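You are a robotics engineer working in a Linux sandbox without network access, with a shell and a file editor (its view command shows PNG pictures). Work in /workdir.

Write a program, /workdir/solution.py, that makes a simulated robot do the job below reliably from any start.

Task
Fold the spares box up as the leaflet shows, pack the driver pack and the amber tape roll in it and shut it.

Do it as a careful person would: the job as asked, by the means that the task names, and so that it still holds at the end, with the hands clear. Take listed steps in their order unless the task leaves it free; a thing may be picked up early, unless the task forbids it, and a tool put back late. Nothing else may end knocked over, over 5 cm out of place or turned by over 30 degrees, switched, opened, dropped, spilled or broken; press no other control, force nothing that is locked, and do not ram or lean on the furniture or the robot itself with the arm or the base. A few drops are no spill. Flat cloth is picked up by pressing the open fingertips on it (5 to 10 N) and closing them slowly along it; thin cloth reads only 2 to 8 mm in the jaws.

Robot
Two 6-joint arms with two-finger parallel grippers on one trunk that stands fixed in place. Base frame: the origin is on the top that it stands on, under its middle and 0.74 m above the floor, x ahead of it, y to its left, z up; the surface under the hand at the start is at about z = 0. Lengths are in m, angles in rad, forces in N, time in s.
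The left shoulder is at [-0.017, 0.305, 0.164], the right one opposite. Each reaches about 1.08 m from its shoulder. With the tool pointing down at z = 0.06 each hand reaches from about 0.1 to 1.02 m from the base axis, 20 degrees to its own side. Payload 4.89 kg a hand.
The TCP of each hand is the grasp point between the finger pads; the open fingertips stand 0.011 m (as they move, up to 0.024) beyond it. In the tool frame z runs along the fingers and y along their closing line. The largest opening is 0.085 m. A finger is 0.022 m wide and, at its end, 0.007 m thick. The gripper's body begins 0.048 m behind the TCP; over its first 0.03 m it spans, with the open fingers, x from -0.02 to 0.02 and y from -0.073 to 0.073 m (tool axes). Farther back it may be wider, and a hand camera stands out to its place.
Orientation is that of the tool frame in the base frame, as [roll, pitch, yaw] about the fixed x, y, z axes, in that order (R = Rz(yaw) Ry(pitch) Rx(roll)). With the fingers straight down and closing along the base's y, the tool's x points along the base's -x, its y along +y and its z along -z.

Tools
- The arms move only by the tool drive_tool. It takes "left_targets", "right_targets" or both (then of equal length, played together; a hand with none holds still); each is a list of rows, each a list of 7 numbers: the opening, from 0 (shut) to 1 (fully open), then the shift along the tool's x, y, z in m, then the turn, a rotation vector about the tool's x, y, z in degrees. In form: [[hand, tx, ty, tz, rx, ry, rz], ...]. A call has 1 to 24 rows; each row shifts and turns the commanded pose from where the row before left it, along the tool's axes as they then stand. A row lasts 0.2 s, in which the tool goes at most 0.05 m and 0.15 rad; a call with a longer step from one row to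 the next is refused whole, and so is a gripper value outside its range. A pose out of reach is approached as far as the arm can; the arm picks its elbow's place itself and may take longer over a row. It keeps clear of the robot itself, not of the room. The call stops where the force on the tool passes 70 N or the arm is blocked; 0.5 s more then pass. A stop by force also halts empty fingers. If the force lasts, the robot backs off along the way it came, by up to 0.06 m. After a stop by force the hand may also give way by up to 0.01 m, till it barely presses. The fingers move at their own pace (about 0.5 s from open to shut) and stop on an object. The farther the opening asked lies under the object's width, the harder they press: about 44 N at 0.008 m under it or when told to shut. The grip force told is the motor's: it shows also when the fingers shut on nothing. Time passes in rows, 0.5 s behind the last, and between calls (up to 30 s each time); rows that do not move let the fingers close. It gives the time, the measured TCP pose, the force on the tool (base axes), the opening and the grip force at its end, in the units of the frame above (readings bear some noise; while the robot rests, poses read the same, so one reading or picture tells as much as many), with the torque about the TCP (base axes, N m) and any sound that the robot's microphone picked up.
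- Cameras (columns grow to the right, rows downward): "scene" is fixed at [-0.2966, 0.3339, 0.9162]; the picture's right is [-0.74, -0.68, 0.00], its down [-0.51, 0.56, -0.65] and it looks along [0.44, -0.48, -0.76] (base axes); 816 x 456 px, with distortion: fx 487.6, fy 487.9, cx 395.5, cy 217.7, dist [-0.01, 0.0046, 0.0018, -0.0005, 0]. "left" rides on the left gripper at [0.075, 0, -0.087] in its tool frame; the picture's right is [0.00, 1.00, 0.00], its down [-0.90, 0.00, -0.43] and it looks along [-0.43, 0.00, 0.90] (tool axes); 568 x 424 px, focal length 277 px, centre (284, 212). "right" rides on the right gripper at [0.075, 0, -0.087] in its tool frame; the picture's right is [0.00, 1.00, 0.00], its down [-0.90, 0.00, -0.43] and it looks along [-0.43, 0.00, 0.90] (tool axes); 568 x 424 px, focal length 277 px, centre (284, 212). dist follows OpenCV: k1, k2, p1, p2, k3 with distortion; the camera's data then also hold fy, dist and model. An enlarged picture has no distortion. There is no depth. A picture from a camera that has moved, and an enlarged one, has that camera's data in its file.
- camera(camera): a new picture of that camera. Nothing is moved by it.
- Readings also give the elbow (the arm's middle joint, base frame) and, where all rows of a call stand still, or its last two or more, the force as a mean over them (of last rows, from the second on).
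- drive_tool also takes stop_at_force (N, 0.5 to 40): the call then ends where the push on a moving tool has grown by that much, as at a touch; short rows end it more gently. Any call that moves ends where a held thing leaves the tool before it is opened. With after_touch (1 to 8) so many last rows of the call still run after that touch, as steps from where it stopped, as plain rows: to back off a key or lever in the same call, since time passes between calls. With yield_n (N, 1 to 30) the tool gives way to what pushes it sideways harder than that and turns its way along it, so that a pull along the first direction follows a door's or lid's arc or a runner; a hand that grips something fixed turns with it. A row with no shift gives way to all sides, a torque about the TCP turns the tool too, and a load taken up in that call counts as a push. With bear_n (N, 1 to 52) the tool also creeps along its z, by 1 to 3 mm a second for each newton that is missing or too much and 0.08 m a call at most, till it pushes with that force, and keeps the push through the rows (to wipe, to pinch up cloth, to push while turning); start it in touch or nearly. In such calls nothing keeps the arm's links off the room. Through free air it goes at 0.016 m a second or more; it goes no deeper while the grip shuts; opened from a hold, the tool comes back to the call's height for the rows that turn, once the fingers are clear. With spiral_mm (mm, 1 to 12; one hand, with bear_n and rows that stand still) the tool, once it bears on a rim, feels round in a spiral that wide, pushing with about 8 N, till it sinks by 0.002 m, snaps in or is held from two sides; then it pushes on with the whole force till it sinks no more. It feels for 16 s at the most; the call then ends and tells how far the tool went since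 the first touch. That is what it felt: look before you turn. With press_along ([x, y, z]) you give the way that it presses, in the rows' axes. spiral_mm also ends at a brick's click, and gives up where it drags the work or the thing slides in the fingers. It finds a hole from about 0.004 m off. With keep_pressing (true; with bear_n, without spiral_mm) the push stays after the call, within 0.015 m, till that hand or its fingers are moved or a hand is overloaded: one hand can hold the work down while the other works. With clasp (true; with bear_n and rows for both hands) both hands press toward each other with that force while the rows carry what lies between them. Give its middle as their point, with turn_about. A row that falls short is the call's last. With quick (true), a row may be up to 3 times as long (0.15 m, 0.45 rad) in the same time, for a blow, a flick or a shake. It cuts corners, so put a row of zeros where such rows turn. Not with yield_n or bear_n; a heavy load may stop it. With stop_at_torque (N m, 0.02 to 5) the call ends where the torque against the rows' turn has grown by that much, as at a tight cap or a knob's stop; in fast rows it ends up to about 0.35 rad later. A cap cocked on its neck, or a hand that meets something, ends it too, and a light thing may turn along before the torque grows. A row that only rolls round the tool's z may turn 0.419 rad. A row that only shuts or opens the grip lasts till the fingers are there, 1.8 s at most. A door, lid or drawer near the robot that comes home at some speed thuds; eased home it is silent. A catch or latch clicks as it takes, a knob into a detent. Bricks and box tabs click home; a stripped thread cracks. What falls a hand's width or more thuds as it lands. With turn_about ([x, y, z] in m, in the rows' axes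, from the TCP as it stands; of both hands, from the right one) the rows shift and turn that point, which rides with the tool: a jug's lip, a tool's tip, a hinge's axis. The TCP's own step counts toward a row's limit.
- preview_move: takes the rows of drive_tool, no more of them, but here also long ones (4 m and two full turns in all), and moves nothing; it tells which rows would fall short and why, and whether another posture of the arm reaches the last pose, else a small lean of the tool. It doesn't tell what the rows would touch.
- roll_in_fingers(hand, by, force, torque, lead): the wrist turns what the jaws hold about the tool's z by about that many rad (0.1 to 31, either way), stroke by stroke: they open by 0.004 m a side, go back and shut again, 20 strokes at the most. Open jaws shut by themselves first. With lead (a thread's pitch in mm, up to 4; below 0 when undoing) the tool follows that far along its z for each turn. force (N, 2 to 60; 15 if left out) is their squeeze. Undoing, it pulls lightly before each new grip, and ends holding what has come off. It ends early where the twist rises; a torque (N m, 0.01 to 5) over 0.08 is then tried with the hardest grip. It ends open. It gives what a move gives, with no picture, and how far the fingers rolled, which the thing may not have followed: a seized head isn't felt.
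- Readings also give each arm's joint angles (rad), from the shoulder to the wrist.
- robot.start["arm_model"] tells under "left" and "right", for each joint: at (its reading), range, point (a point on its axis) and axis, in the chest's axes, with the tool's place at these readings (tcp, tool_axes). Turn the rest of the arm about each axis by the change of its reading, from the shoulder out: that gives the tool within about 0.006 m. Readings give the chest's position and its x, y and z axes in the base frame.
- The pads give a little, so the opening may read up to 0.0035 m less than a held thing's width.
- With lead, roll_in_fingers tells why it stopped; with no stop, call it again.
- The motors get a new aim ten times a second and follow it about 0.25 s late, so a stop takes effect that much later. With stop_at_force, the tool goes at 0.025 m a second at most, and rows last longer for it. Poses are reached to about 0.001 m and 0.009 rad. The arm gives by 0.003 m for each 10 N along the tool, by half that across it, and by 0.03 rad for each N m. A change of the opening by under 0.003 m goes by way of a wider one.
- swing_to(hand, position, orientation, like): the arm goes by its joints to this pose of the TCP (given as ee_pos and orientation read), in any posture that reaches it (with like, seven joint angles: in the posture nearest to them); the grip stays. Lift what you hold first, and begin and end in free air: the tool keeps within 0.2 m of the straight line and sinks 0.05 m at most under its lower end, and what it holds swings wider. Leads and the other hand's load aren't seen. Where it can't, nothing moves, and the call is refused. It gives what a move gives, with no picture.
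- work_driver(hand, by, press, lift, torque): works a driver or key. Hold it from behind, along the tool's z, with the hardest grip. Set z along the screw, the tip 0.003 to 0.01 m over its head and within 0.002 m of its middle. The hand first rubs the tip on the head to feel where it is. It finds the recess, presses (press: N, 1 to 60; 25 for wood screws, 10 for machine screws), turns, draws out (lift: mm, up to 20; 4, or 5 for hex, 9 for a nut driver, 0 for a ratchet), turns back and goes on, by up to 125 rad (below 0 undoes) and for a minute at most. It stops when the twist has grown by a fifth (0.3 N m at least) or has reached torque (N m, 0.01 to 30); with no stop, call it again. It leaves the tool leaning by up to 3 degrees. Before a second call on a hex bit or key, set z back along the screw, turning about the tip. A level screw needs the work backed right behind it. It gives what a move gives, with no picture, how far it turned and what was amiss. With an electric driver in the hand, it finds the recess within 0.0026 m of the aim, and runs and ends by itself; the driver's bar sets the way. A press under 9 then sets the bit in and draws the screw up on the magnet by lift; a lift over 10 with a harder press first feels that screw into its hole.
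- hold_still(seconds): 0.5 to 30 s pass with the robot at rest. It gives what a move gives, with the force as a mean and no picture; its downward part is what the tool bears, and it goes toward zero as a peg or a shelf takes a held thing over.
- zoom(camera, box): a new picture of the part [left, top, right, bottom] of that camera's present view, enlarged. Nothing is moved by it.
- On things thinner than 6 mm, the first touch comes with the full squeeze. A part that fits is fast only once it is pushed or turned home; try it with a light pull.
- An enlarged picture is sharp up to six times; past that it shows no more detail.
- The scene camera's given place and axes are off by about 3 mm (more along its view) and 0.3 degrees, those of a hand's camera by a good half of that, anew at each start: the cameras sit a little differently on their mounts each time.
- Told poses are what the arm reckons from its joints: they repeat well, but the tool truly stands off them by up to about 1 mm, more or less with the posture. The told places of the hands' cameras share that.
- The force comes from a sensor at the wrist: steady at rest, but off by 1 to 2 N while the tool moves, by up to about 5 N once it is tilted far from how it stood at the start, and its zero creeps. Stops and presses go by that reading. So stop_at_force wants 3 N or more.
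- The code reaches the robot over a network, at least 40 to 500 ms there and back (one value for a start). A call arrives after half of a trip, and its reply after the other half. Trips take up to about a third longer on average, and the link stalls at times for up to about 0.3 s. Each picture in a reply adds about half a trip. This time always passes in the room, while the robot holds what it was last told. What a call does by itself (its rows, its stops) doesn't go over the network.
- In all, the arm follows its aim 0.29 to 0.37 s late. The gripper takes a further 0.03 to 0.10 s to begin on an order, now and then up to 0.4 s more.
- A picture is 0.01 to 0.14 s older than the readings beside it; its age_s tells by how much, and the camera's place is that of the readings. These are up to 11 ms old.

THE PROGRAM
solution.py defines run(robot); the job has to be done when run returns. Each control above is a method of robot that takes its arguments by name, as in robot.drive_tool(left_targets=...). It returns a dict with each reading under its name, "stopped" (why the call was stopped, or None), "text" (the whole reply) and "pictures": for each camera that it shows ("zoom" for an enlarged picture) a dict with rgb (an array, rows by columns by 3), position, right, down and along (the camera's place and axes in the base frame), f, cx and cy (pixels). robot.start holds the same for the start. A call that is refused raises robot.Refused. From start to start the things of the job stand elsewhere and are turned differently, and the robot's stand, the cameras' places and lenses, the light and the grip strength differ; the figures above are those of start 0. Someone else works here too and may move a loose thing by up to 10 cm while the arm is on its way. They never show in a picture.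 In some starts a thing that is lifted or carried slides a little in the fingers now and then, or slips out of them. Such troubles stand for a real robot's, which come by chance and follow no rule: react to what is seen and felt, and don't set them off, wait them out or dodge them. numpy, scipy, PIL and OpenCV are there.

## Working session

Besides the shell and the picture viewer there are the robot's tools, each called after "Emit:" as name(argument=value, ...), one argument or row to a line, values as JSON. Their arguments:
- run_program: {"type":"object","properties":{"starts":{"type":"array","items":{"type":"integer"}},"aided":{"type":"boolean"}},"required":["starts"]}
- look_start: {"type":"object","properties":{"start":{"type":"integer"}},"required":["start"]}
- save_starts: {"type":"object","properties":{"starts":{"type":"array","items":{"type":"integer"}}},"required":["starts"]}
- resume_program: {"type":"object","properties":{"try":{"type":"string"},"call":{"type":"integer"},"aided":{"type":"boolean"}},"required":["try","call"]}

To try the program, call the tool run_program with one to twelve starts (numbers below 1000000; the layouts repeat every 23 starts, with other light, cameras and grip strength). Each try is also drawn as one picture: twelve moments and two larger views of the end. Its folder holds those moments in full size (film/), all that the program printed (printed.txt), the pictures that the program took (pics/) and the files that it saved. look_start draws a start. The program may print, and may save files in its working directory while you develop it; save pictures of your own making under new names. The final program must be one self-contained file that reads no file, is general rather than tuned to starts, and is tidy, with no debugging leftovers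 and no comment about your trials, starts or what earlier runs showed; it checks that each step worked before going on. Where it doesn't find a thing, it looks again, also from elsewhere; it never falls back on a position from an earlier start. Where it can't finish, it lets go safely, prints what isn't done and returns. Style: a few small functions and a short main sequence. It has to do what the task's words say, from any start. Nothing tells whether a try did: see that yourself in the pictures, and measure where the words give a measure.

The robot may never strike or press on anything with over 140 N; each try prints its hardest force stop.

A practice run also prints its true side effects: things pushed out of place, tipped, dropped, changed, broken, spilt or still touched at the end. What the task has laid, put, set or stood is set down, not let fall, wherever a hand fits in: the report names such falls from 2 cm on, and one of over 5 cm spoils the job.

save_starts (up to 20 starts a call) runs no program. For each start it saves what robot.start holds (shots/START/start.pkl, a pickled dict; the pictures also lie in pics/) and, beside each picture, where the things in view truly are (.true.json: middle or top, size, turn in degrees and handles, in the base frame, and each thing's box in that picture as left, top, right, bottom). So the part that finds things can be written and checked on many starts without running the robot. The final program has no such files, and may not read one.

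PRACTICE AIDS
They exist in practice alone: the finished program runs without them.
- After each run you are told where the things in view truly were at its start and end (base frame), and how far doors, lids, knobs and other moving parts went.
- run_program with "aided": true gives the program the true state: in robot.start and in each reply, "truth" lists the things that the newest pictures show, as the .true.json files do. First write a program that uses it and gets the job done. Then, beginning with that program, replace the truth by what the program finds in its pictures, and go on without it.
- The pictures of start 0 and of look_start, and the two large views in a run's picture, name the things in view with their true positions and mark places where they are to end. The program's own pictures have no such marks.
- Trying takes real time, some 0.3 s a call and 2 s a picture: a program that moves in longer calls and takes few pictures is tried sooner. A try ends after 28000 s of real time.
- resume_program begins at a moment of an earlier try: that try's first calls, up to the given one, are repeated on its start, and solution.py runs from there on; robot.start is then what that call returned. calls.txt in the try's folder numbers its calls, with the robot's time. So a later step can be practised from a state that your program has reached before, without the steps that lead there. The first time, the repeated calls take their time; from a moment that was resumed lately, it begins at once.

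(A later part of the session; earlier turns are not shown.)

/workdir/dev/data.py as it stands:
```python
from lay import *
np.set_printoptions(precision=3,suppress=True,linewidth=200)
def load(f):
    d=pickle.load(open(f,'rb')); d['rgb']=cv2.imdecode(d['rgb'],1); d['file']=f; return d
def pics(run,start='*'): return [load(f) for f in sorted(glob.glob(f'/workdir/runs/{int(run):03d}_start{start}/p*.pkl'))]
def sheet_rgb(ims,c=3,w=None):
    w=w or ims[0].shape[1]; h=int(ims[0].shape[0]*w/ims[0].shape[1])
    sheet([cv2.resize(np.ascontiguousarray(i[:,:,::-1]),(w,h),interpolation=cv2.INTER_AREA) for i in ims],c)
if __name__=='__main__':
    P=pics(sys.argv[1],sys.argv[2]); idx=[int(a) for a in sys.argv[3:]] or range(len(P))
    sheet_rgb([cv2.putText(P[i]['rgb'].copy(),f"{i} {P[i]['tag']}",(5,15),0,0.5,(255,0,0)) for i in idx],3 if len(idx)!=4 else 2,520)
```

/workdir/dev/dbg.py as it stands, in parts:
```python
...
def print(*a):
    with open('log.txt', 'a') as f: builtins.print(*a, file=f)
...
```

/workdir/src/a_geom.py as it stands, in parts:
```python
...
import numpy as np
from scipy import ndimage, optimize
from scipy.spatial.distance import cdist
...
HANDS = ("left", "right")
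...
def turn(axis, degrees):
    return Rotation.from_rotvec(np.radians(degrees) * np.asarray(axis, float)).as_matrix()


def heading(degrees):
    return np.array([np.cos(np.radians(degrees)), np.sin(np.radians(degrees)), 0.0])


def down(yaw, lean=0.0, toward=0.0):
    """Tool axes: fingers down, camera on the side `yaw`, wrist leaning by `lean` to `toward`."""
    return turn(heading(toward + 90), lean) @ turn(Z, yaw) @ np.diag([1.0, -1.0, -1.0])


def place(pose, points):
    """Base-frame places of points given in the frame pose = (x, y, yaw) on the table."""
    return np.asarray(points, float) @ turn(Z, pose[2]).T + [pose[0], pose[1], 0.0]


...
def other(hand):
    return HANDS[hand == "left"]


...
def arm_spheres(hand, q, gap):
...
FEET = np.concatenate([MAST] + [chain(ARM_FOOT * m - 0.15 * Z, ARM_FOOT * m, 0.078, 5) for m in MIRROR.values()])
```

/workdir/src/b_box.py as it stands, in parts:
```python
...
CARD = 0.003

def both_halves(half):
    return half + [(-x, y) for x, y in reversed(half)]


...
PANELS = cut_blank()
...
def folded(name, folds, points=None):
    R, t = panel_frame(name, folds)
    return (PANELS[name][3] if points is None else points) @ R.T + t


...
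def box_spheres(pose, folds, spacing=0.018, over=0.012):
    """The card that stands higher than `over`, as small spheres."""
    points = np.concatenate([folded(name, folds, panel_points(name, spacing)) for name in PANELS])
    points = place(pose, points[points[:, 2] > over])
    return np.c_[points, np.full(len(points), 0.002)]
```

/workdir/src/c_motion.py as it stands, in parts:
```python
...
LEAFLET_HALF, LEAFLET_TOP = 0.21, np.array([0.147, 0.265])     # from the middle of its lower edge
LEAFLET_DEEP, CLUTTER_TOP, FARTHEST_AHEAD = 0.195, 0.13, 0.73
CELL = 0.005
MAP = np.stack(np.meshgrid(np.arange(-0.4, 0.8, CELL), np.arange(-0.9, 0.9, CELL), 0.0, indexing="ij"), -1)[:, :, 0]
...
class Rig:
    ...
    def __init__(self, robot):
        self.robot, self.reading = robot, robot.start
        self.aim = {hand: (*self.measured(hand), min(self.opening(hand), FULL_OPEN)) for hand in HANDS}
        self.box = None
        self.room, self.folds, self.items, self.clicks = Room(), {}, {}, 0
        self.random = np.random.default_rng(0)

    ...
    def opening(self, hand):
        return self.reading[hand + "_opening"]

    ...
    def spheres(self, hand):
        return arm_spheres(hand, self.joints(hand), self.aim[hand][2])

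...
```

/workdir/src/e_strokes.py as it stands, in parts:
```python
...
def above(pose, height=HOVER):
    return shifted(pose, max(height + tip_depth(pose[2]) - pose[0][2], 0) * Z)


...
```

View /workdir/tmp/a.png

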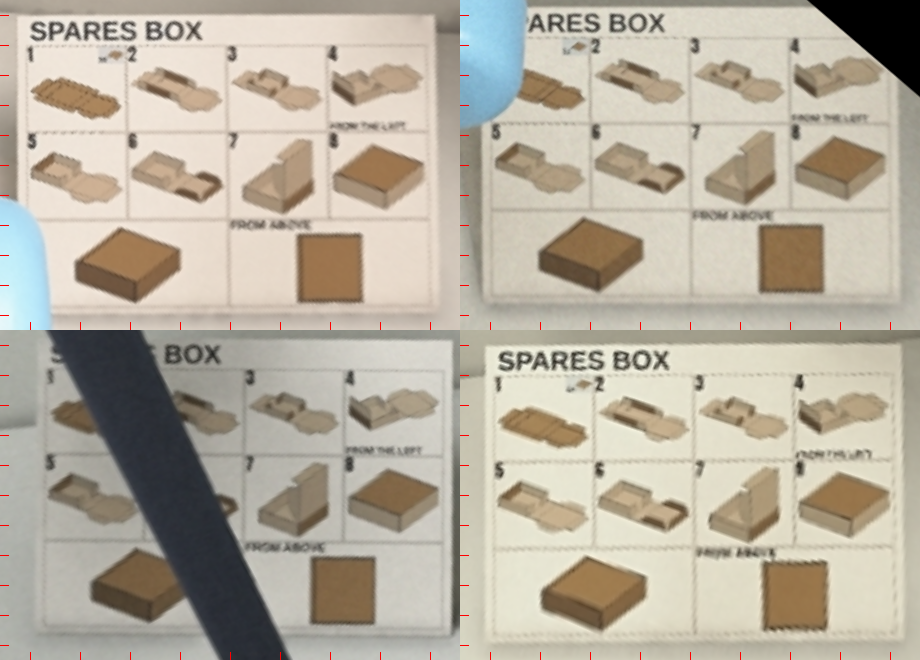

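```bash
cd /workdir && python3 - <<'E'
p='src/a_geom.py'; s=open(p).read()
s=s.replace("return Rotation.from_rotvec(np.radians(degrees) * np.asarray(axis, float)).as_matrix()","return cv2.Rodrigues(np.radians(degrees) * np.asarray(axis, float))[0]")
s=s.replace("from scipy import ndimage, optimize","from scipy import ndimage")
open(p,'w').write(s)
E
cat > src/d_vision.py <<'E'


# ---------------------------------------------------------------- pictures

CAMERA_PLACE = np.array([0.075, 0, -0.087])
CAMERA_AXES = np.array([[0, 1, 0], [-0.903, 0, -0.43], [-0.43, 0, 0.903]])
PACK, ROLL = "driver pack", "amber tape roll"
SIZES = {PACK: (0.072, 0.046, 0.018), ROLL: (0.054, 0.054, 0.016)}


def behind_fingers(u, v, gap):
    """Whether a hand's own fingers may cover the ray with these slopes to the right and down."""
    return v > 0.05 + 0.7 * np.maximum(abs(u) - 0.1 - 5 * gap, 0)


def screened(eye, points, spheres):
    """Which points the spheres hide from the eye."""
    rays, centres = points - eye, spheres[:, :3] - eye
    length = np.linalg.norm(rays, axis=-1, keepdims=True)
    ahead = rays / length @ centres.T
    nearest = np.clip(ahead, 0, length)
    return ((centres ** 2).sum(1) - 2 * nearest * ahead + nearest ** 2 < spheres[:, 3] ** 2).any(-1)


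def sort_colours(rgb):
    """Layers that tell for each pixel, from -1 to 1, whether it is card, pack, roll or grey; and how light it is."""
    red, green, blue = np.moveaxis(np.log(cv2.GaussianBlur(rgb.astype(np.float32), (0, 0), 0.7) + 4), -1, 0)
    redness, yellowness = red - green, green - blue
    pale = (abs(redness - 0.03) < 0.11) & (abs(yellowness - 0.06) < 0.14) & (green > 4.4) & (rgb.max(2) < 250)
    redness -= np.median(np.r_[redness[pale], 0.04])
    yellowness -= np.median(np.r_[yellowness[pale], 0.1])
    layers = {"card": np.minimum(redness + yellowness - 0.25, 3 * redness - 0.15) / 0.1,
              PACK: np.minimum.reduce([-redness - 0.18, 0.12 - 0.1 * redness - abs(yellowness + 0.05), green - 3.2]) / 0.08,
              ROLL: np.minimum(redness - 0.34, 0.6 * (yellowness - 0.45)) / 0.08,
              "grey": (0.12 - abs(redness) - abs(yellowness)) / 0.04,
              "cut edge": cv2.GaussianBlur(cv2.morphologyEx(green, cv2.MORPH_BLACKHAT, np.ones((9, 9))), (0, 0), 1)}
    layers[PACK] = cv2.morphologyEx(layers[PACK], cv2.MORPH_CLOSE, np.ones((7, 7)))
    return {**{name: np.clip(layer, -1, 1) for name, layer in layers.items()}, "light": green}


class View:
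    """A hand camera's picture. Its layers are 0 wherever the robot may be in the way."""

    def __init__(self, picture, offset, robot_spheres, gap):
        self.axes = np.array([picture[axis] for axis in ("right", "down", "along")])
        self.position, self.offset = np.array(picture["position"]), offset
        self.focal, self.centre = picture["f"], np.array([picture["cx"], picture["cy"]]) - 0.5
        self.layers, self.fine = sort_colours(picture["rgb"]), {}
        rows, columns = np.indices(picture["rgb"].shape[:2])
        slopes = np.dstack([(np.dstack([columns, rows]) - self.centre) / self.focal, np.ones_like(rows)])
        self.rays = slopes @ self.axes
        covered = screened(self.position, self.position + self.rays[2::4, 2::4], robot_spheres + [0, 0, 0, 0.008])
        self.hide(behind_fingers(slopes[..., 0], slopes[..., 1], gap) | (cv2.resize(np.uint8(covered), rows.shape[::-1]) > 0))
        self.hide(ndimage.binary_dilation(np.maximum(self.layers[PACK], self.layers[ROLL]) > 0.5, iterations=3), ["card"])

    def hide(self, where, names=None):
        for name in names or self.layers:
            self.layers[name][where] = 0
        self.fine = {}

    def hide_leaflet(self, leaflet):
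        if leaflet is not None:
            corners = [[x, *yz] for x in (-0.215, 0.215) for yz in ((0, 0), LEAFLET_TOP, (LEAFLET_DEEP, 0))]
            points = place(leaflet, np.concatenate([np.linspace(a, b, 30) for a, b in itertools.combinations(corners, 2)]))
            ahead = points[(points - self.position) @ self.axes[2] > 0.03]
            self.hide(self.silhouette([ahead] if len(ahead) else [])[::2, ::2] > 0, ["card", ROLL])

    def project(self, points):
        seen = (points - self.position) @ self.axes.T - self.offset
        return self.centre + self.focal * seen[..., :2] / np.maximum(seen[..., 2:], 0.01)

    def sample(self, name, points):
        pixels = np.float32(self.project(points))
        return cv2.remap(self.layers[name], pixels.reshape(len(pixels), -1, 2), None, cv2.INTER_NEAREST).reshape(pixels.shape[:-1])

    def silhouette(self, solids):
        """Convex solids drawn at twice the picture's size."""
        mask = np.zeros(2 * np.array(self.rays.shape[:2]), np.uint8)
        for corners in solids:
            cv2.fillConvexPoly(mask, cv2.convexHull(np.int32(32 * self.project(corners) + 8)), 1, shift=4)
        return mask

    def match(self, name, solids):
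        """The sum of a layer over the solids' silhouette."""
        if name not in self.fine:
            self.fine[name] = np.int8(100 * cv2.resize(self.layers[name], None, fx=2, fy=2))
        return cv2.sumElems(self.fine[name] * self.silhouette(solids).view(np.int8))[0] / 400

    def rim(self, name, solids):
        """The layer's known values along the silhouette's edge, positive where they agree with it."""
        inside = self.silhouette(solids)[::2, ::2]
        band = lambda width: cv2.morphologyEx(inside, cv2.MORPH_GRADIENT, np.ones((width, width))) > 0
        values = (self.layers[name] * (2.0 * inside - 1))[band(11) & ~band(5)]
        return values[values != 0]


def snap(rig, hand):
    body = np.r_[FEET, rig.spheres(hand)[:23], rig.spheres(other(hand))]
    view = View(rig.robot.camera(camera=hand)["pictures"][hand], rig.offsets[hand], body, rig.opening(hand))
    view.hide_leaflet(rig.room.leaflet)
    return view


# ---------------------------------------------------------------- finding things

def climb(score, best, moves, sizes):
    """Takes the moves, forward or back and in ever smaller sizes, as long as the score rises."""
    value = score(best)
    for size in sizes:
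        before = None
        while before != value:
            before = value
            for move in np.r_[moves, -np.asarray(moves)] * size:
                while (trial := score(best + move)) > value:
                    best, value = best + move, trial
    return best, value


def chart(views, name, height=0.0):
    """A layer as seen from above at this height: its mean over the views that show each spot."""
    seen = np.array([view.sample(name, MAP + height * Z) for view in views])
    return seen.sum(0) / np.maximum((seen != 0).sum(0), 1)


def search(views, points, weights):
    """The place on the table at which these weighted points meet the most card colour."""
    levels, (rows, columns) = np.round(points[:, 2], 2), MAP[::2, ::2].shape[:2]
    charts = {z: np.pad(np.float32(chart(views, "card", z))[::2, ::2], 45) for z in set(levels)}
    found = []
    for yaw in range(0, 360, 4):
        cells = 45 + np.rint(place((0, 0, yaw), points) / (2 * CELL)).astype(int)
        total = sum(float(weight) * charts[z][i:i + rows, j:j + columns] for (i, j, _), z, weight in zip(cells, levels, weights))
        found.append((total.max(), *MAP[::2, ::2, :2].reshape(-1, 2)[total.argmax()], yaw))
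    return np.array(max(found)[1:])


PLACE_MOVES = np.diag([0.001, 0.001, 0.4])


def find_leaflet(views):
    """The leaflet's place, by its ten brown drawings; None if they aren't seen."""
    drawings = [(x, up) for x in (-0.15, -0.05, 0.05, 0.15) for up in (0.142, 0.227)] + [(-0.1, 0.05), (0.1, 0.05)]
    grid = np.array(list(itertools.product(np.linspace(-0.2, 0.2, 25), np.linspace(0.005, 0.29, 20))))
    apart = cdist(grid * [1, 1.7], np.multiply(drawings, [1, 1.7])).min(1)
    weights = (apart < 0.032) / (apart < 0.032).sum() - (apart > 0.052) / (apart > 0.052).sum()
    points = np.c_[grid[:, 0], np.outer(grid[:, 1], LEAFLET_TOP / np.linalg.norm(LEAFLET_TOP))]

    def score(pose):
        seen = np.array([view.sample("card", place(pose, points)) for view in views])
        return weights @ (seen.sum(0) / np.maximum((seen != 0).sum(0), 1))

    pose, value = climb(score, search(views, points, weights), PLACE_MOVES, (8, 4, 2))
    return pose if value > 0.6 else None


def find_blank(views, folds):
    """Roughly where the box lies, from its outline seen from above."""
    grid = np.array(list(itertools.product(np.arange(-0.17, 0.18, 0.02), np.arange(-0.23, 0.37, 0.02), [0.0])))
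    apart = cdist(grid[:, :2], box_spheres((0, 0, 0), folds, 0.008, 0)[:, :2]).min(1)
    return search(views, grid[apart < 0.04], np.where(apart < 0.007, 1.0, -1.0)[apart < 0.04])


CREASES = list(PANELS)[1:]
SLABS = {name: np.r_[panel[3] - CARD / 2 * Z, panel[3] + CARD / 2 * Z] for name, panel in PANELS.items()}
EAR_TOPS = {name: np.linspace(*PANELS[name][3][1:3], 14)[3:] for name in PANELS if "ear" in name}


def box_solids(box, folds):
    return [place(box, folded(name, folds, slab)) for name, slab in SLABS.items()]


def box_score(views, box, folds):
    solids = box_solids(box, folds)
    score = sum(view.match("card", solids) for view in views)
    if min(folds.get("side-", 0), folds.get("side+", 0)) > 60:
        tops = place(box, np.concatenate([folded(name, folds, top) for name, top in EAR_TOPS.items()]))
        score += 40 * sum(view.sample("cut edge", tops).sum() for view in views)
    return score


def fit_box(views, box, folds, free=(), sizes=(8, 4, 2, 1, 0.5)):
    """Improves the box's place and the angles of the free creases: (score, place, folds)."""
    start = np.r_[box, [folds.get(name, 0) for name in free]]
    unit = dict(zip(free, 1.5 * np.eye(len(start))[3:]))
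    moves = [np.r_[move, np.zeros(len(free))] for move in PLACE_MOVES] + list(unit.values())
    moves += [unit[name] - unit[PANELS[name][0]] for name in free if PANELS[name][0] in free and PANELS[name][1][0] == 0]
    moves.append(moves[2] + np.r_[0.0008 * heading(box[2])[:2], np.zeros(len(start) - 2)])
    split = lambda state: (state[:3], {**folds, **dict(zip(free, state[3:]))})
    score = lambda state: box_score(views, *split(state)) - 1.5 * abs(state - start)[3:].sum() - 50 * np.maximum(-4 - state[3:], 0).sum()
    state, value = climb(score, start, np.array(moves), sizes)
    return value, *split(state)


def agreement(views, name, solids):
    """The share of the solids' outline that the pictures bear out."""
    values = np.concatenate([view.rim(name, solids) for view in views])
    return (values > 0).sum() / (len(values) + 20)


def calibrate(rig, views):
    """Finds how far each camera sits off its told place, from views of the flat blank from all sides."""
    def score(state):
        rig.offsets["left"][:], rig.offsets["right"][:] = state[3:6], state[6:]
        return box_score(views, state[:3], {}) - 2e7 * (state[3:] ** 2).sum()

    state, _ = climb(score, np.r_[rig.box, np.zeros(6)], np.diag([0.001, 0.001, 0.4] + [0.001] * 6), (1, 0.5, 0.25))
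    score(state)
    rig.box = state[:3]


def item_solid(name, pose, base=0.0):
    long, wide, high = SIZES[name]
    outline = ([(x * long / 2, y * wide / 2) for x in (-1, 1) for y in (-1, 1)] if name == PACK else
               [wide / 2 * heading(a)[:2] for a in range(0, 360, 20)])
    return place(pose, [(*corner, z) for corner in outline for z in (base, base + high)])


def find_item(views, name):
    """Where the pack or the roll lies; None if it isn't seen."""
    candidates = []
    for view in views:
        _, _, stats, centres = cv2.connectedComponentsWithStats(np.uint8(view.layers[name] > 0))
        for column, row in np.int32(centres[1:][stats[1:, cv2.CC_STAT_AREA] > 40]):
            ray = view.rays[row, column]
            spot = (view.position + ray * (0.012 - view.position[2]) / ray[2])[:2]
            if np.linalg.norm(spot) < 0.85 and all(np.linalg.norm(spot - old) > 0.02 for old in candidates):
                candidates.append(spot)

    def score(pose):
        solid = item_solid(name, pose)
        return sum(view.match(name, [solid]) for view in views)

    fits = [climb(score, max((np.r_[spot, yaw] for yaw in range(0, 180, 20)), key=score), PLACE_MOVES * [1, 1, 4], (4, 2, 1))
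            for spot in candidates]
    pose, value = max(fits, key=lambda fit: fit[1], default=(None, 0))
    return pose if value > 80 else None


def border(views, height, axis, sign, brighter):
    """How far out along an axis the first long straight step in brightness lies on a level plane, or None."""
    out, along = np.arange(0.05 if axis == 0 else 0.5, 1.0, CELL), np.arange(-1.5, 2.0, 0.01)
    points = sign * out[:, None, None] * np.eye(3)[axis] + along[:, None] * np.eye(3)[1 - axis] + height * Z
    votes = 0
    for view in views:
        light = np.where(view.sample("grey", points) > 0, view.sample("light", points), np.nan)
        votes = votes + (((light[4:] - light[:-4]) / brighter > 1).sum(1) > 20)
    found = np.flatnonzero(votes >= 2)
    return out[found[0] + 3] if len(found) else None
E
python3 - <<'E'
p='/workdir/src/c_motion.py'; s=open(p).read()
s=s.replace("        self.box = None\n","        self.box, self.offsets = None, {hand: np.zeros(3) for hand in HANDS}\n")
open(p,'w').write(s)
E
cat >> dev/data.py <<'E'
class Bag: pass
def views_of(P,offsets=None,leaflet=None):
    offsets=offsets or {h:np.zeros(3) for h in HANDS}; V=[]
    for p in P:
        h=p['cam']
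        if h=='scene': continue
        r=p['reading']; sp=lambda h:arm_spheres(h,np.delete(r[h+'_joint angles'],2),r[h+'_opening'])
        v=View(p,offsets[h],np.r_[FEET,sp(h)[:23],sp(other(h))],r[h+'_opening']); v.hide_leaflet(leaflet); v.p=p; V.append(v)
    return V
NAMES = {'side-':'left side','side+':'right side','front ear-':'left front ear','front ear+':'right front ear','back ear-':'left back ear','back ear+':'right back ear','front':'front wall','rim':'wall top','inner':'inner wall','back':'back wall','lid':'lid','wing-':'left lid wing','wing+':'right lid wing','flap':'lid flap'}
def truth(p):
    T=p['truth']; g=lambda n: None if n not in T else np.array([*T[n]['centre'][:2],T[n]['yaw']],float); L=g('box leaflet')
    return dict(box=g('spares box'),pack=g(PACK),roll=g(ROLL),leaflet=None if L is None else np.array([*place(L,[0,-0.0965,0])[:2],L[2]]),folds={k:T['spares box '+n]['now'] for k,n in NAMES.items() if 'spares box '+n in T})
def err(a,b,m=360):
    if a is None or b is None: return f'{a}/{b}'
    return '%.1f,%.1f,%.1f'%(*(1000*(a-b)[:2]),(a[2]-b[2]+m/2)%m-m/2)
def overlay(v,solids,name=None):
    im=v.p['rgb'].copy() if name is None else cv2.cvtColor(np.uint8(127+120*v.layers[name]),cv2.COLOR_GRAY2RGB)
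    for c in solids: cv2.polylines(im,[cv2.convexHull(np.int32(16*v.project(c)))],True,(255,0,0),1,cv2.LINE_AA,4)
    return im
E
cat > dev/v1.py <<'E'
from data import *
import time
for k in (0,4,6,14,21):
    P=pics(44,k); T=truth(P[-1]); rig=Bag(); rig.offsets={h:np.zeros(3) for h in HANDS}
    t=time.time(); V=views_of(P,rig.offsets); L=find_leaflet(V); t1=time.time()
    for v in V: v.hide_leaflet(L)
    b=find_blank(V,{}); t2=time.time(); _,rig.box,_=fit_box(V,b,{}); b2=rig.box; t3=time.time(); calibrate(rig,V); t4=time.time()
    print(k,'leaflet',err(L,T['leaflet']),'box',err(b,T['box']),err(b2,T['box']),err(rig.box,T['box']),[o*1000 for o in rig.offsets.values()],round(agreement(V,'card',box_solids(rig.box,{})),3))
    print('   ',err(find_item(V,PACK),T['pack'],180),err(find_item(V,ROLL),T['roll']),'walls',[border(V,-0.74,1,s,0.08) for s in (-1,1)],'edges',[border(V,0,0,s,-0.2) for s in (-1,1)],np.diff([t,t1,t2,t3,t4,time.time()]).round(1))
E
cd dev; python3 v1.py
```

```text
0 leaflet -0.7,-0.3,0.4 box -3.0,-4.0,-2.0 -1.0,-1.0,0.8 -2.0,-1.5,0.8 [array([-1.5, -1.5, -0.5]), array([ 1.  , -0.75, -1.5 ])] 0.991
    -2.0,0.8,-2.2 None/[ 0.291  0.201 78.   ] walls [None, None] edges [np.float64(0.10999999999999997), np.float64(0.7349999999999997)] [1.7 0.6 0.3 0.5 0.6]
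4 leaflet 2.1,5.4,1.0 box 2.0,-10.0,-4.0 1.0,-1.8,-0.4 1.0,-1.8,-0.4 [array([ 1. , -0.5, -3. ]), array([-1.5 ,  1.25, -1.75])] 0.994
    0.2,-1.1,1.6 None/[ 0.004  0.179 50.   ] walls [None, None] edges [None, np.float64(0.7849999999999997)] [1.5 0.5 0.2 0.4 0.5]
6 leaflet [-0.07  0.08 92.  ]/None box -2.0,9.0,1.0 -0.1,3.0,-0.4 -0.1,2.0,-0.2 [array([-3.5 ,  2.75, -0.5 ]), array([-1.  ,  1.25, -1.5 ])] 0.994
    -2.5,0.7,1.0 None/[ 0.325 -0.196  6.   ] walls [None, np.float64(0.8300000000000003)] edges [None, np.float64(0.4049999999999998)] [1.4 0.5 0.3 0.4 0.4]
14 leaflet -0.7,-2.1,1.4 box -58.0,-113.0,178.0 -55.5,-121.6,176.6 -55.5,-121.6,176.6 [array([-1.  ,  1.25, -1.75]), array([2. , 0.5, 1. ])] 0.868
    0.4,0.9,-1.6 None/[ 0.162  0.622 63.   ] walls [None, None] edges [None, np.float64(0.7899999999999997)] [1.4 0.5 0.2 0.4 0.5]
21 leaflet -2.2,-9.8,1.8 box -2.0,12.0,-3.0 -1.0,0.5,-0.2 -0.5,0.0,0.0 [array([-0.5 , -0.25,  0.5 ]), array([-1.5,  2. , -2.5])] 0.99
    0.9,1.0,0.2 None/[ 0.125  0.118 71.   ] walls [None, None] edges [None, np.float64(0.7349999999999997)] [1.4 0.6 0.2 0.4 0.7]
```

```bash
cd /workdir/dev && cat > q.py <<'E'
from data import *
# average rectified card evidence of the flat blank in its own frame
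x,y=np.meshgrid(np.arange(-0.15,0.15,0.0004),np.arange(-0.205,0.345,0.0004),indexing='ij'); G=np.stack([x,y,0*x+0.002],-1)
S=0;N=0
for k in (0,4,6,21):
    P=pics(44,k); T=truth(P[-1]); rig=Bag(); rig.offsets={h:np.zeros(3) for h in HANDS}
    if k==4: P+=pics(47,4)[:2]
    V=views_of(P,rig.offsets,T['leaflet']); _,rig.box,_=fit_box(V,T['box'],{}); calibrate(rig,V)
    for v in V:
        s=v.sample('card',place(rig.box,G)); S=S+s; N=N+(s!=0)
im=cv2.cvtColor(np.uint8(127+120*S/np.maximum(N,1)),cv2.COLOR_GRAY2RGB)
for n in PANELS:
    o=PANELS[n][3]; cv2.polylines(im,[np.int32(16*np.c_[(o[:,1]+0.205)/0.0004,(o[:,0]+0.15)/0.0004])],True,(255,0,0),1,cv2.LINE_AA,4)
sheet_rgb([im],1)
E
python3 q.py
```

```text
(no output)
```

View /workdir/tmp/a.png

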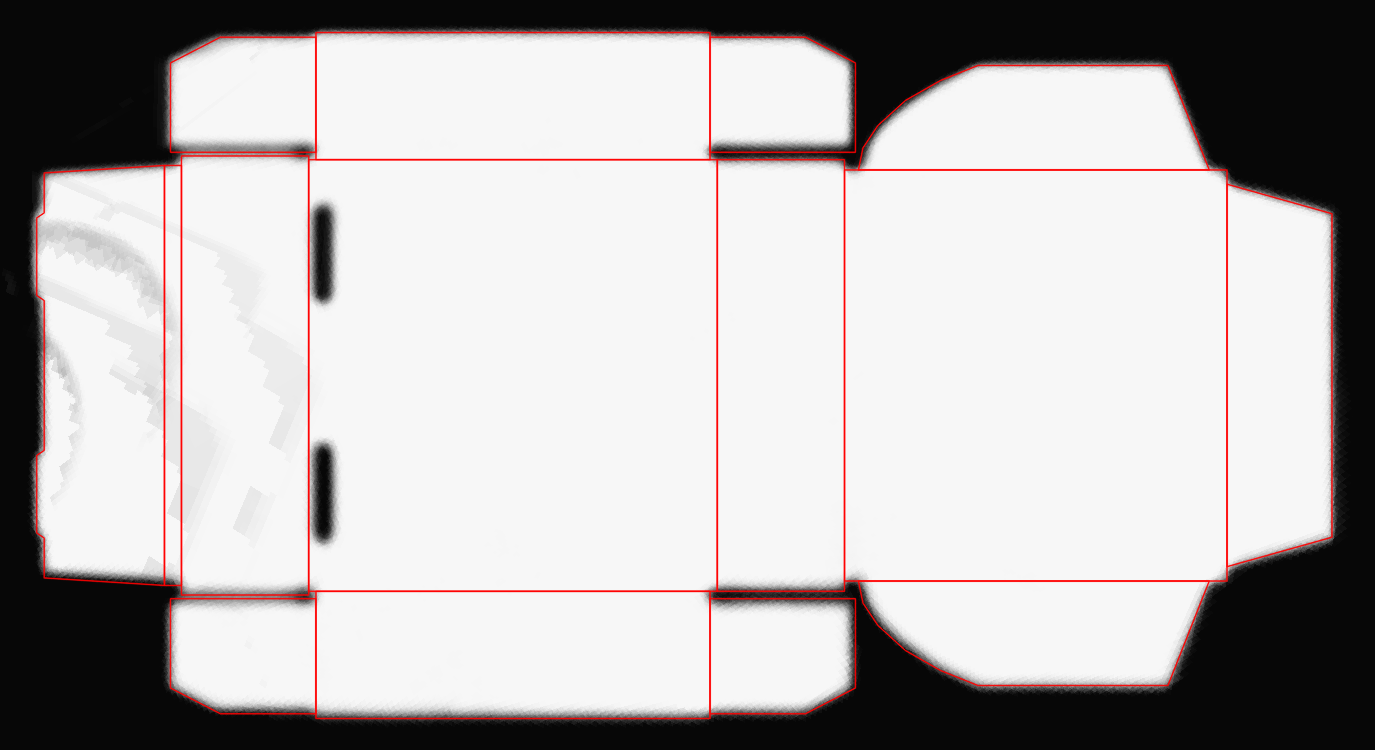

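```bash
cd /workdir && python3 - <<'E'
p='src/b_box.py'; s=open(p).read()
s=s.replace('''both_halves(
            [(30, -187.5), (32, -190.5), (63, -190.5), (65, -187.5), (81, -187.5), (84, -139.4)])),''','''both_halves([(81, -188.3), (84, -139.4)])),''')
open(p,'w').write(s)
p='src/d_vision.py'; s=open(p).read()
s=s.replace("redness + yellowness - 0.25, 3 * redness - 0.15","redness + yellowness - 0.22, 3 * redness - 0.15")
s=s.replace('''np.clip(layer, -1, 1) for name''','''np.clip(layer, -0.1 if name in SIZES else -1, 1) for name''')
s=s.replace('''"""The place on the table at which these weighted points meet the most card colour."""''','''"""For each sixth of a turn, the place at which these weighted points meet the most card colour."""''')
s=s.replace("    return np.array(max(found)[1:])","    return [np.array(max(found[i:i + 15])[1:]) for i in range(0, 90, 15)]")
s=s.replace("    pose, value = climb(score, search(views, points, weights), PLACE_MOVES, (8, 4, 2))\n","    pose, value = climb(score, max(search(views, points, weights), key=score), PLACE_MOVES, (8, 4, 2))\n")
s=s.replace('''"""Roughly where the box lies, from its outline seen from above."""''','''"""Where the box lies, if it has this shape."""''')
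s=s.replace('''    return search(views, grid[apart < 0.04], np.where(apart < 0.007, 1.0, -1.0)[apart < 0.04])''','''    guesses = search(views, grid[apart < 0.04], np.where(apart < 0.007, 1.0, -1.0)[apart < 0.04])
    return max((fit_box(views, guess, folds)[1] for guess in guesses), key=lambda box: agreement(views, "card", box_solids(box, folds)))''')
open(p,'w').write(s)
E
cd dev; python3 v1.py; cat > q.py <<'E'
from data import *
ims=[]
y,x=np.meshgrid(np.arange(1.2,-1.2,-0.01),np.arange(2,-1.5,-0.01)); G=np.stack([x,y,0*x-0.74],-1)
for k in (14,4):
    for v in views_of(pics(44,k)):
        im=cv2.remap(v.p['rgb'],np.float32(v.project(G)),None,1); g=v.sample('grey',G); im[g==0]//=3; im[g<0,0]=255
        im[:,[20,70,170,220]]=(0,0,255)
        ims.append(im)
sheet_rgb(ims,6)
E
python3 q.py
```

```text
0 leaflet -0.7,-0.3,0.4 box -0.4,-0.6,0.8 -0.4,-0.6,0.8 -1.9,-0.6,0.6 [array([-1.5 , -1.5 , -0.25]), array([ 1. , -1.5, -1. ])] 0.994
    -0.9,0.2,-0.6 0.2,0.5,-81.2 walls [None, None] edges [np.float64(0.10999999999999997), np.float64(0.7349999999999997)] [1.4 2.1 0.1 0.4 0.6]
4 leaflet 2.1,5.4,1.0 box 0.8,-1.5,-0.2 0.8,-1.5,-0.2 0.3,-2.0,-0.2 [array([ 0.25, -0.75, -3.25]), array([-1.75,  1.25, -1.25])] 0.996
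    0.2,-1.1,1.6 None/[ 0.004  0.179 50.   ] walls [None, None] edges [None, np.float64(0.7849999999999997)] [1.4 2.1 0.1 0.5 0.6]
6 leaflet [-0.07  0.08 92.  ]/None box -0.8,1.9,-0.4 -0.8,1.9,-0.4 -0.8,1.2,-0.2 [array([-3.5,  2. ,  1. ]), array([-1.  ,  0.75, -0.75])] 0.997
    -1.5,0.7,2.6 -1.1,0.7,-6.0 walls [None, np.float64(0.8300000000000003)] edges [None, np.float64(0.4049999999999998)] [1.3 2.1 0.1 0.3 0.4]
14 leaflet -0.7,-2.1,1.4 box -1.3,0.8,-0.0 -1.3,0.8,-0.0 -1.6,0.8,-0.0 [array([-0.75,  0.75, -0.75]), array([2.  , 1.  , 1.25])] 0.996
    0.4,1.9,-1.6 -0.7,10.9,-51.8 walls [None, None] edges [None, np.float64(0.7899999999999997)] [1.3 2.1 0.1 0.3 0.6]
21 leaflet -0.2,-1.8,1.0 box 0.0,0.5,-0.2 0.0,0.5,-0.2 -0.2,0.5,0.0 [array([-0.25,  0.  ,  0.75]), array([-1.75,  2.  , -2.  ])] 0.991
    0.9,1.0,0.2 -0.3,2.8,-63.0 walls [None, None] edges [None, np.float64(0.7349999999999997)] [1.3 2.2 0.1 0.5 0.8]
```

View /workdir/tmp/a.png

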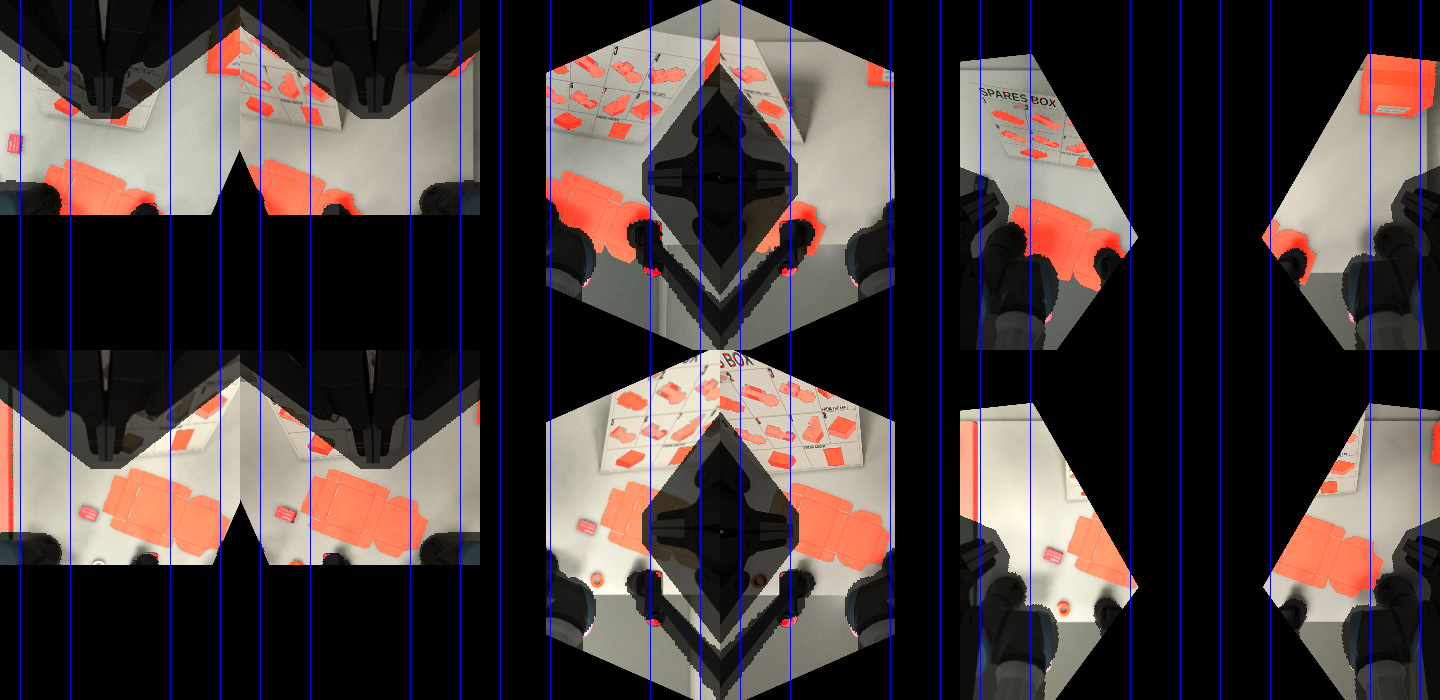

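```bash
cd /workdir/dev && cat > q.py <<'E'
from data import *
ims=[]
for k in (0,4,6,14,21):
    P=pics(44,k); T=truth(P[-1]); V=views_of(P)
    print(k,[[border(V,0,1,s,th) for s in (-1,1)] for th in (-0.08,-0.15)],[border(V,0,0,s,-0.15) for s in (-1,1)])
    for v in V:
        c=v.project(np.r_[T['roll'][:2],0.01]).astype(int)
        if 20<c[0]<548 and 20<c[1]<404 and v.layers['light'][c[1],c[0]]:
            sl=np.s_[c[1]-20:c[1]+20,c[0]-20:c[0]+20]
            ims.append(cv2.resize(np.vstack([v.p['rgb'][sl],overlay(v,[],ROLL)[sl]]),None,fx=2.5,fy=2.5))
sheet_rgb(ims,10)
E
python3 q.py | sed 's/np.float64//g; s/\(\.[0-9]\{3\}\)[0-9]*/\1/g'
```

```text
0 [[None, None], [None, None]] [(0.109), (0.734)]
4 [[None, (0.535)], [None, (0.535)]] [(0.065), (0.784)]
6 [[None, None], [None, None]] [None, (0.404)]
14 [[(0.555), None], [(0.56), None]] [None, (0.794)]
21 [[None, None], [None, None]] [None, (0.734)]
```

View /workdir/tmp/a.png

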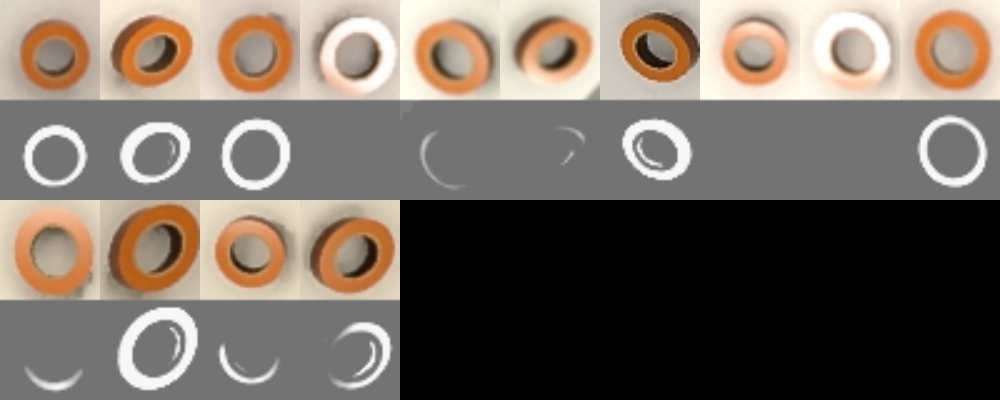

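```bash
cd /workdir && python3 - <<'E'
p='src/d_vision.py'; s=open(p).read()
s=s.replace('''    return v > 0.05 + 0.7 * np.maximum(abs(u) - 0.1 - 5 * gap, 0)''','''    return v > np.where(abs(u) < 4 * gap - 0.06, 0.4, 0.05 + 0.7 * np.maximum(abs(u) - 0.1 - 5 * gap, 0))''')
s=s.replace('''              ROLL: np.minimum(redness - 0.34, 0.6 * (yellowness - 0.45)) / 0.08,''','''              ROLL: (redness - 0.2) / 0.18,''')
s=s.replace("np.clip(layer, -0.1 if name in SIZES else -1, 1)","np.clip(layer, -1, 1)")
s=s.replace("np.maximum(self.layers[PACK], self.layers[ROLL]) > 0.5, iterations=3), [\"card\"])","self.layers[PACK] > 0.5, iterations=3), [\"card\"])")
s=s.replace("self.layers, self.fine = sort_colours(picture[\"rgb\"]), {}","self.layers = sort_colours(picture[\"rgb\"])")
s=s.replace("        self.fine = {}\n","        self.fine = np.int8(100 * cv2.resize(self.layers[\"card\"], None, fx=2, fy=2))\n")
s=s.replace("""else [])[::2, ::2] > 0, ["card", ROLL])""","""else [])[::2, ::2] > 0)""")
old=s[s.index("    def match(self"):s.index("def snap(")]
new='''    def match(self, solids):
        """How many pixels of card the solids cover, less the others."""
        return cv2.sumElems(self.fine * self.silhouette(solids).view(np.int8))[0] / 400

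    def rim(self, solids):
        """The card layer's known values along the solids' outline, positive where they agree with it."""
        inside = self.silhouette(solids)[::2, ::2]
        band = lambda width: cv2.morphologyEx(inside, cv2.MORPH_GRADIENT, np.ones((width, width))) > 0
        values = (self.layers["card"] * (2.0 * inside - 1))[band(11) & ~band(5)]
        return values[values != 0]


'''
s=s.replace(old,new)
old=s[s.index("def chart("):s.index("CREASES = list")]
new='''def seen_at(views, layer, points):
    """A layer's mean at each point over the views that show it; 0 where none does."""
    seen = np.array([view.sample(layer, points) for view in views])
    return seen.sum(0) / np.maximum((seen != 0).sum(0), 1)


def search(views, layer, points, weights, yaws):
    """For each sixth of the yaws, the place on the table at which the weighted points meet most of a layer."""
    levels, cells = np.round(points[:, 2], 2), MAP[::2, ::2]
    charts = {z: np.pad(np.float32(seen_at(views, layer, MAP + z * Z)), 90) for z in set(levels)}
    found = []
    for yaw in yaws:
        shifts = 90 + np.rint(place((0, 0, yaw), points) / CELL).astype(int)
        total = sum(float(weight) * charts[z][i:i + MAP.shape[0]:2, j:j + MAP.shape[1]:2]
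                    for (i, j, _), z, weight in zip(shifts, levels, weights))
        found.append((total.max(), *cells.reshape(-1, 3)[total.argmax(), :2], yaw))
    return [np.array(max(found[i:i + len(found) // 6])[1:]) for i in range(0, len(found), len(found) // 6)]


def lattice(xs, ys, z=0.0):
    return np.array(list(itertools.product(xs, ys, [z])))


def balanced(depth):
    """Weights for the contrast between the points inside a shape (depth over 0) and those outside."""
    inside, outside = np.clip(depth, 0, 1), np.clip(-depth, 0, 1)
    return inside / inside.sum() - outside / outside.sum()


def patterns():
    """thing -> (layer, points, weights, yaws to try, contrast that it must reach)."""
    drawings = [(x, up, 0) for x in (-0.15, -0.05, 0.05, 0.15) for up in (0.142, 0.227)] + [(-0.1, 0.05, 0), (0.1, 0.05, 0)]
    sheet = lattice(np.linspace(-0.2, 0.2, 25), np.linspace(0.005, 0.29, 20))
    drawn = 0.042 - cdist(sheet * [1, 1.7, 0], np.multiply(drawings, [1, 1.7, 0])).min(1)
    pack = lattice(np.linspace(-0.052, 0.052, 27), np.linspace(-0.04, 0.04, 21), 0.009)
    ring = np.array([radius * heading(a) + 0.013 * Z for radius in np.arange(0.008, 0.039, 0.002) for a in range(0, 360, 15)])
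    return {"leaflet": ("card", sheet @ turn(X, -61), balanced(drawn / 0.01), range(0, 360, 4), 0.6),
            PACK: (PACK, pack, balanced((np.divide(SIZES[PACK], 2) - abs(pack))[:, :2].min(1) / 0.012), range(0, 180, 15), 0.7),
            ROLL: (ROLL, ring, balanced(1 - abs(np.hypot(*ring.T[:2]) - 0.0215) / 0.006), range(0, 30, 5), 0.35)}


PATTERNS = patterns()
PLACE_MOVES = np.diag([0.001, 0.001, 0.4])


def find(views, thing, near=None):
    """Where the leaflet, the pack or the roll is, anywhere or near a place; None if it isn't seen."""
    layer, points, weights, yaws, enough = PATTERNS[thing]

    def contrast(pose):
        seen = seen_at(views, layer, place(pose, points))
        return weights @ np.where(seen == 0, np.mean(np.r_[seen[seen != 0], 0]), seen)

    guesses = search(views, layer, points, weights, yaws) if near is None else [near]
    pose, value = max((climb(contrast, guess, PLACE_MOVES * [1, 1, 2], (8, 4, 2, 1)) for guess in guesses), key=lambda fit: fit[1])
    LAST[thing] = round(float(value), 2)
    return pose if value > enough else None
LAST = {}

def find_blank(views, folds):
    """Where the box lies, if it has this shape."""
    grid = lattice(np.arange(-0.17, 0.18, 0.02), np.arange(-0.23, 0.37, 0.02))
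    apart = cdist(grid[:, :2], box_spheres((0, 0, 0), folds, 0.008, 0)[:, :2]).min(1)
    guesses = search(views, "card", grid[apart < 0.04], np.where(apart < 0.007, 1.0, -1.0)[apart < 0.04], range(0, 360, 4))
    return max((fit_box(views, guess, folds)[1] for guess in guesses), key=lambda box: agreement(views, box, folds))


'''
s=s.replace(old,new)
s=s.replace('view.match("card", solids)','view.match(solids)')
old=s[s.index("def agreement("):s.index("def calibrate(")]
new='''def agreement(views, box, folds):
    """The share of the box's outline that the pictures bear out."""
    values = np.concatenate([view.rim(box_solids(box, folds)) for view in views])
    return (values > 0).sum() / (len(values) + 20)


'''
s=s.replace(old,new)
s=s[:s.index("def item_solid(")]+'''def table_end(views, way, nearest):
    """How far along a base axis the table reaches before something darker and grey begins, or None."""
    out, along = np.arange(nearest, 1.1, CELL), np.arange(-0.9, 0.9, CELL)
    points = out[:, None, None] * way + along[:, None] * np.cross(Z, way)
    votes = 0
    for view in views:
        light = np.where(view.sample("grey", points) > 0, view.sample("light", points), np.nan)
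        votes = votes + (((light[:-12] - light[3:-9] > 0.12) & (light[12:] > 0)).sum(1) > 30)
    found = np.flatnonzero(votes >= 2)
    return out[found[0] + 2] if len(found) else None
'''
open(p,'w').write(s)
E
cat > dev/v1.py <<'E'
from data import *
import time
for k in (0,4,6,14,21):
    P=pics(44,k); T=truth(P[-1]); rig=Bag(); rig.offsets={h:np.zeros(3) for h in HANDS}
    t=time.time(); V=views_of(P,rig.offsets); L=find(V,'leaflet')
    for v in V: v.hide_leaflet(L)
    rig.box=find_blank(V,{}); calibrate(rig,V)
    print(k,'leaflet',err(L,T['leaflet']),'box',err(rig.box,T['box']),round(agreement(V,rig.box,{}),3))
    r=find(V,ROLL)
    print('   ',err(find(V,PACK),T['pack'],180),err(r,T['roll']),LAST,'walls',[table_end(V,s*Y,0.48) for s in (-1,1)],'edges',[table_end(V,s*X,0.03) for s in (-1,1)],round(time.time()-t))
    for v in V:
        for q in (T['roll'],T['pack']):
            if (np.r_[q[:2],0]-v.position)@v.axes[2]>0.1: v.hide(v.silhouette([np.array([np.r_[q[:2],0.01]+0.05*heading(a) for a in range(0,360,30)])])[::2,::2]>0)
    print('    false',find(V,ROLL),find(V,PACK),find(V,'leaflet'),LAST)
E
cd dev; python3 v1.py | sed 's/np.float64//g; s/\(\.[0-9]\{3\}\)[0-9]*/\1/g'
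```

```text
0 leaflet 0.3,-0.3,0.4 box -1.5,-0.5,0.6 0.993
    1.0,2.0,-1.0 1.0,0.0,-66.6 {'leaflet': 0.96, 'amber tape roll': 1.34, 'driver pack': 1.85} walls [None, None] edges [(0.109), (0.734)] 5
    false None None None {'leaflet': 0.54, 'amber tape roll': 0.32, 'driver pack': 0.39}
4 leaflet 1.1,-10.6,1.0 box 0.3,-2.0,-0.2 0.996
    1.0,-2.0,-0.0 1.0,-3.0,-37.8 {'leaflet': 0.92, 'amber tape roll': 1.36, 'driver pack': 1.95} walls [None, None] edges [(0.059), (0.784)] 5
    false None None None {'leaflet': 0.53, 'amber tape roll': 0.31, 'driver pack': 0.25}
6 leaflet [-0.065  0.08  92.8  ]/None box -0.8,1.2,-0.2 0.997
    -1.0,0.0,-0.6 -1.0,1.0,-6.0 {'leaflet': 0.65, 'amber tape roll': 1.2, 'driver pack': 1.98} walls [None, None] edges [None, (0.404)] 5
    false None None None {'leaflet': 0.43, 'amber tape roll': 0.01, 'driver pack': 0.3}
14 leaflet -0.7,-2.1,1.4 box -1.6,1.0,0.1 0.996
    0.0,2.0,0.6 2.0,0.0,-49.0 {'leaflet': 1.02, 'amber tape roll': 1.28, 'driver pack': 1.96} walls [(0.555), None] edges [None, (0.789)] 5
    false None None None {'leaflet': 0.58, 'amber tape roll': 0.31, 'driver pack': 0.38}
21 leaflet -1.2,-0.8,1.0 box -0.2,0.5,0.0 0.991
    0.0,1.0,-1.6 0.0,1.0,-60.6 {'leaflet': 1.0, 'amber tape roll': 1.68, 'driver pack': 1.98} walls [None, None] edges [(0.109), (0.734)] 5
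    false None None None {'leaflet': 0.49, 'amber tape roll': 0.3, 'driver pack': 0.28}
```

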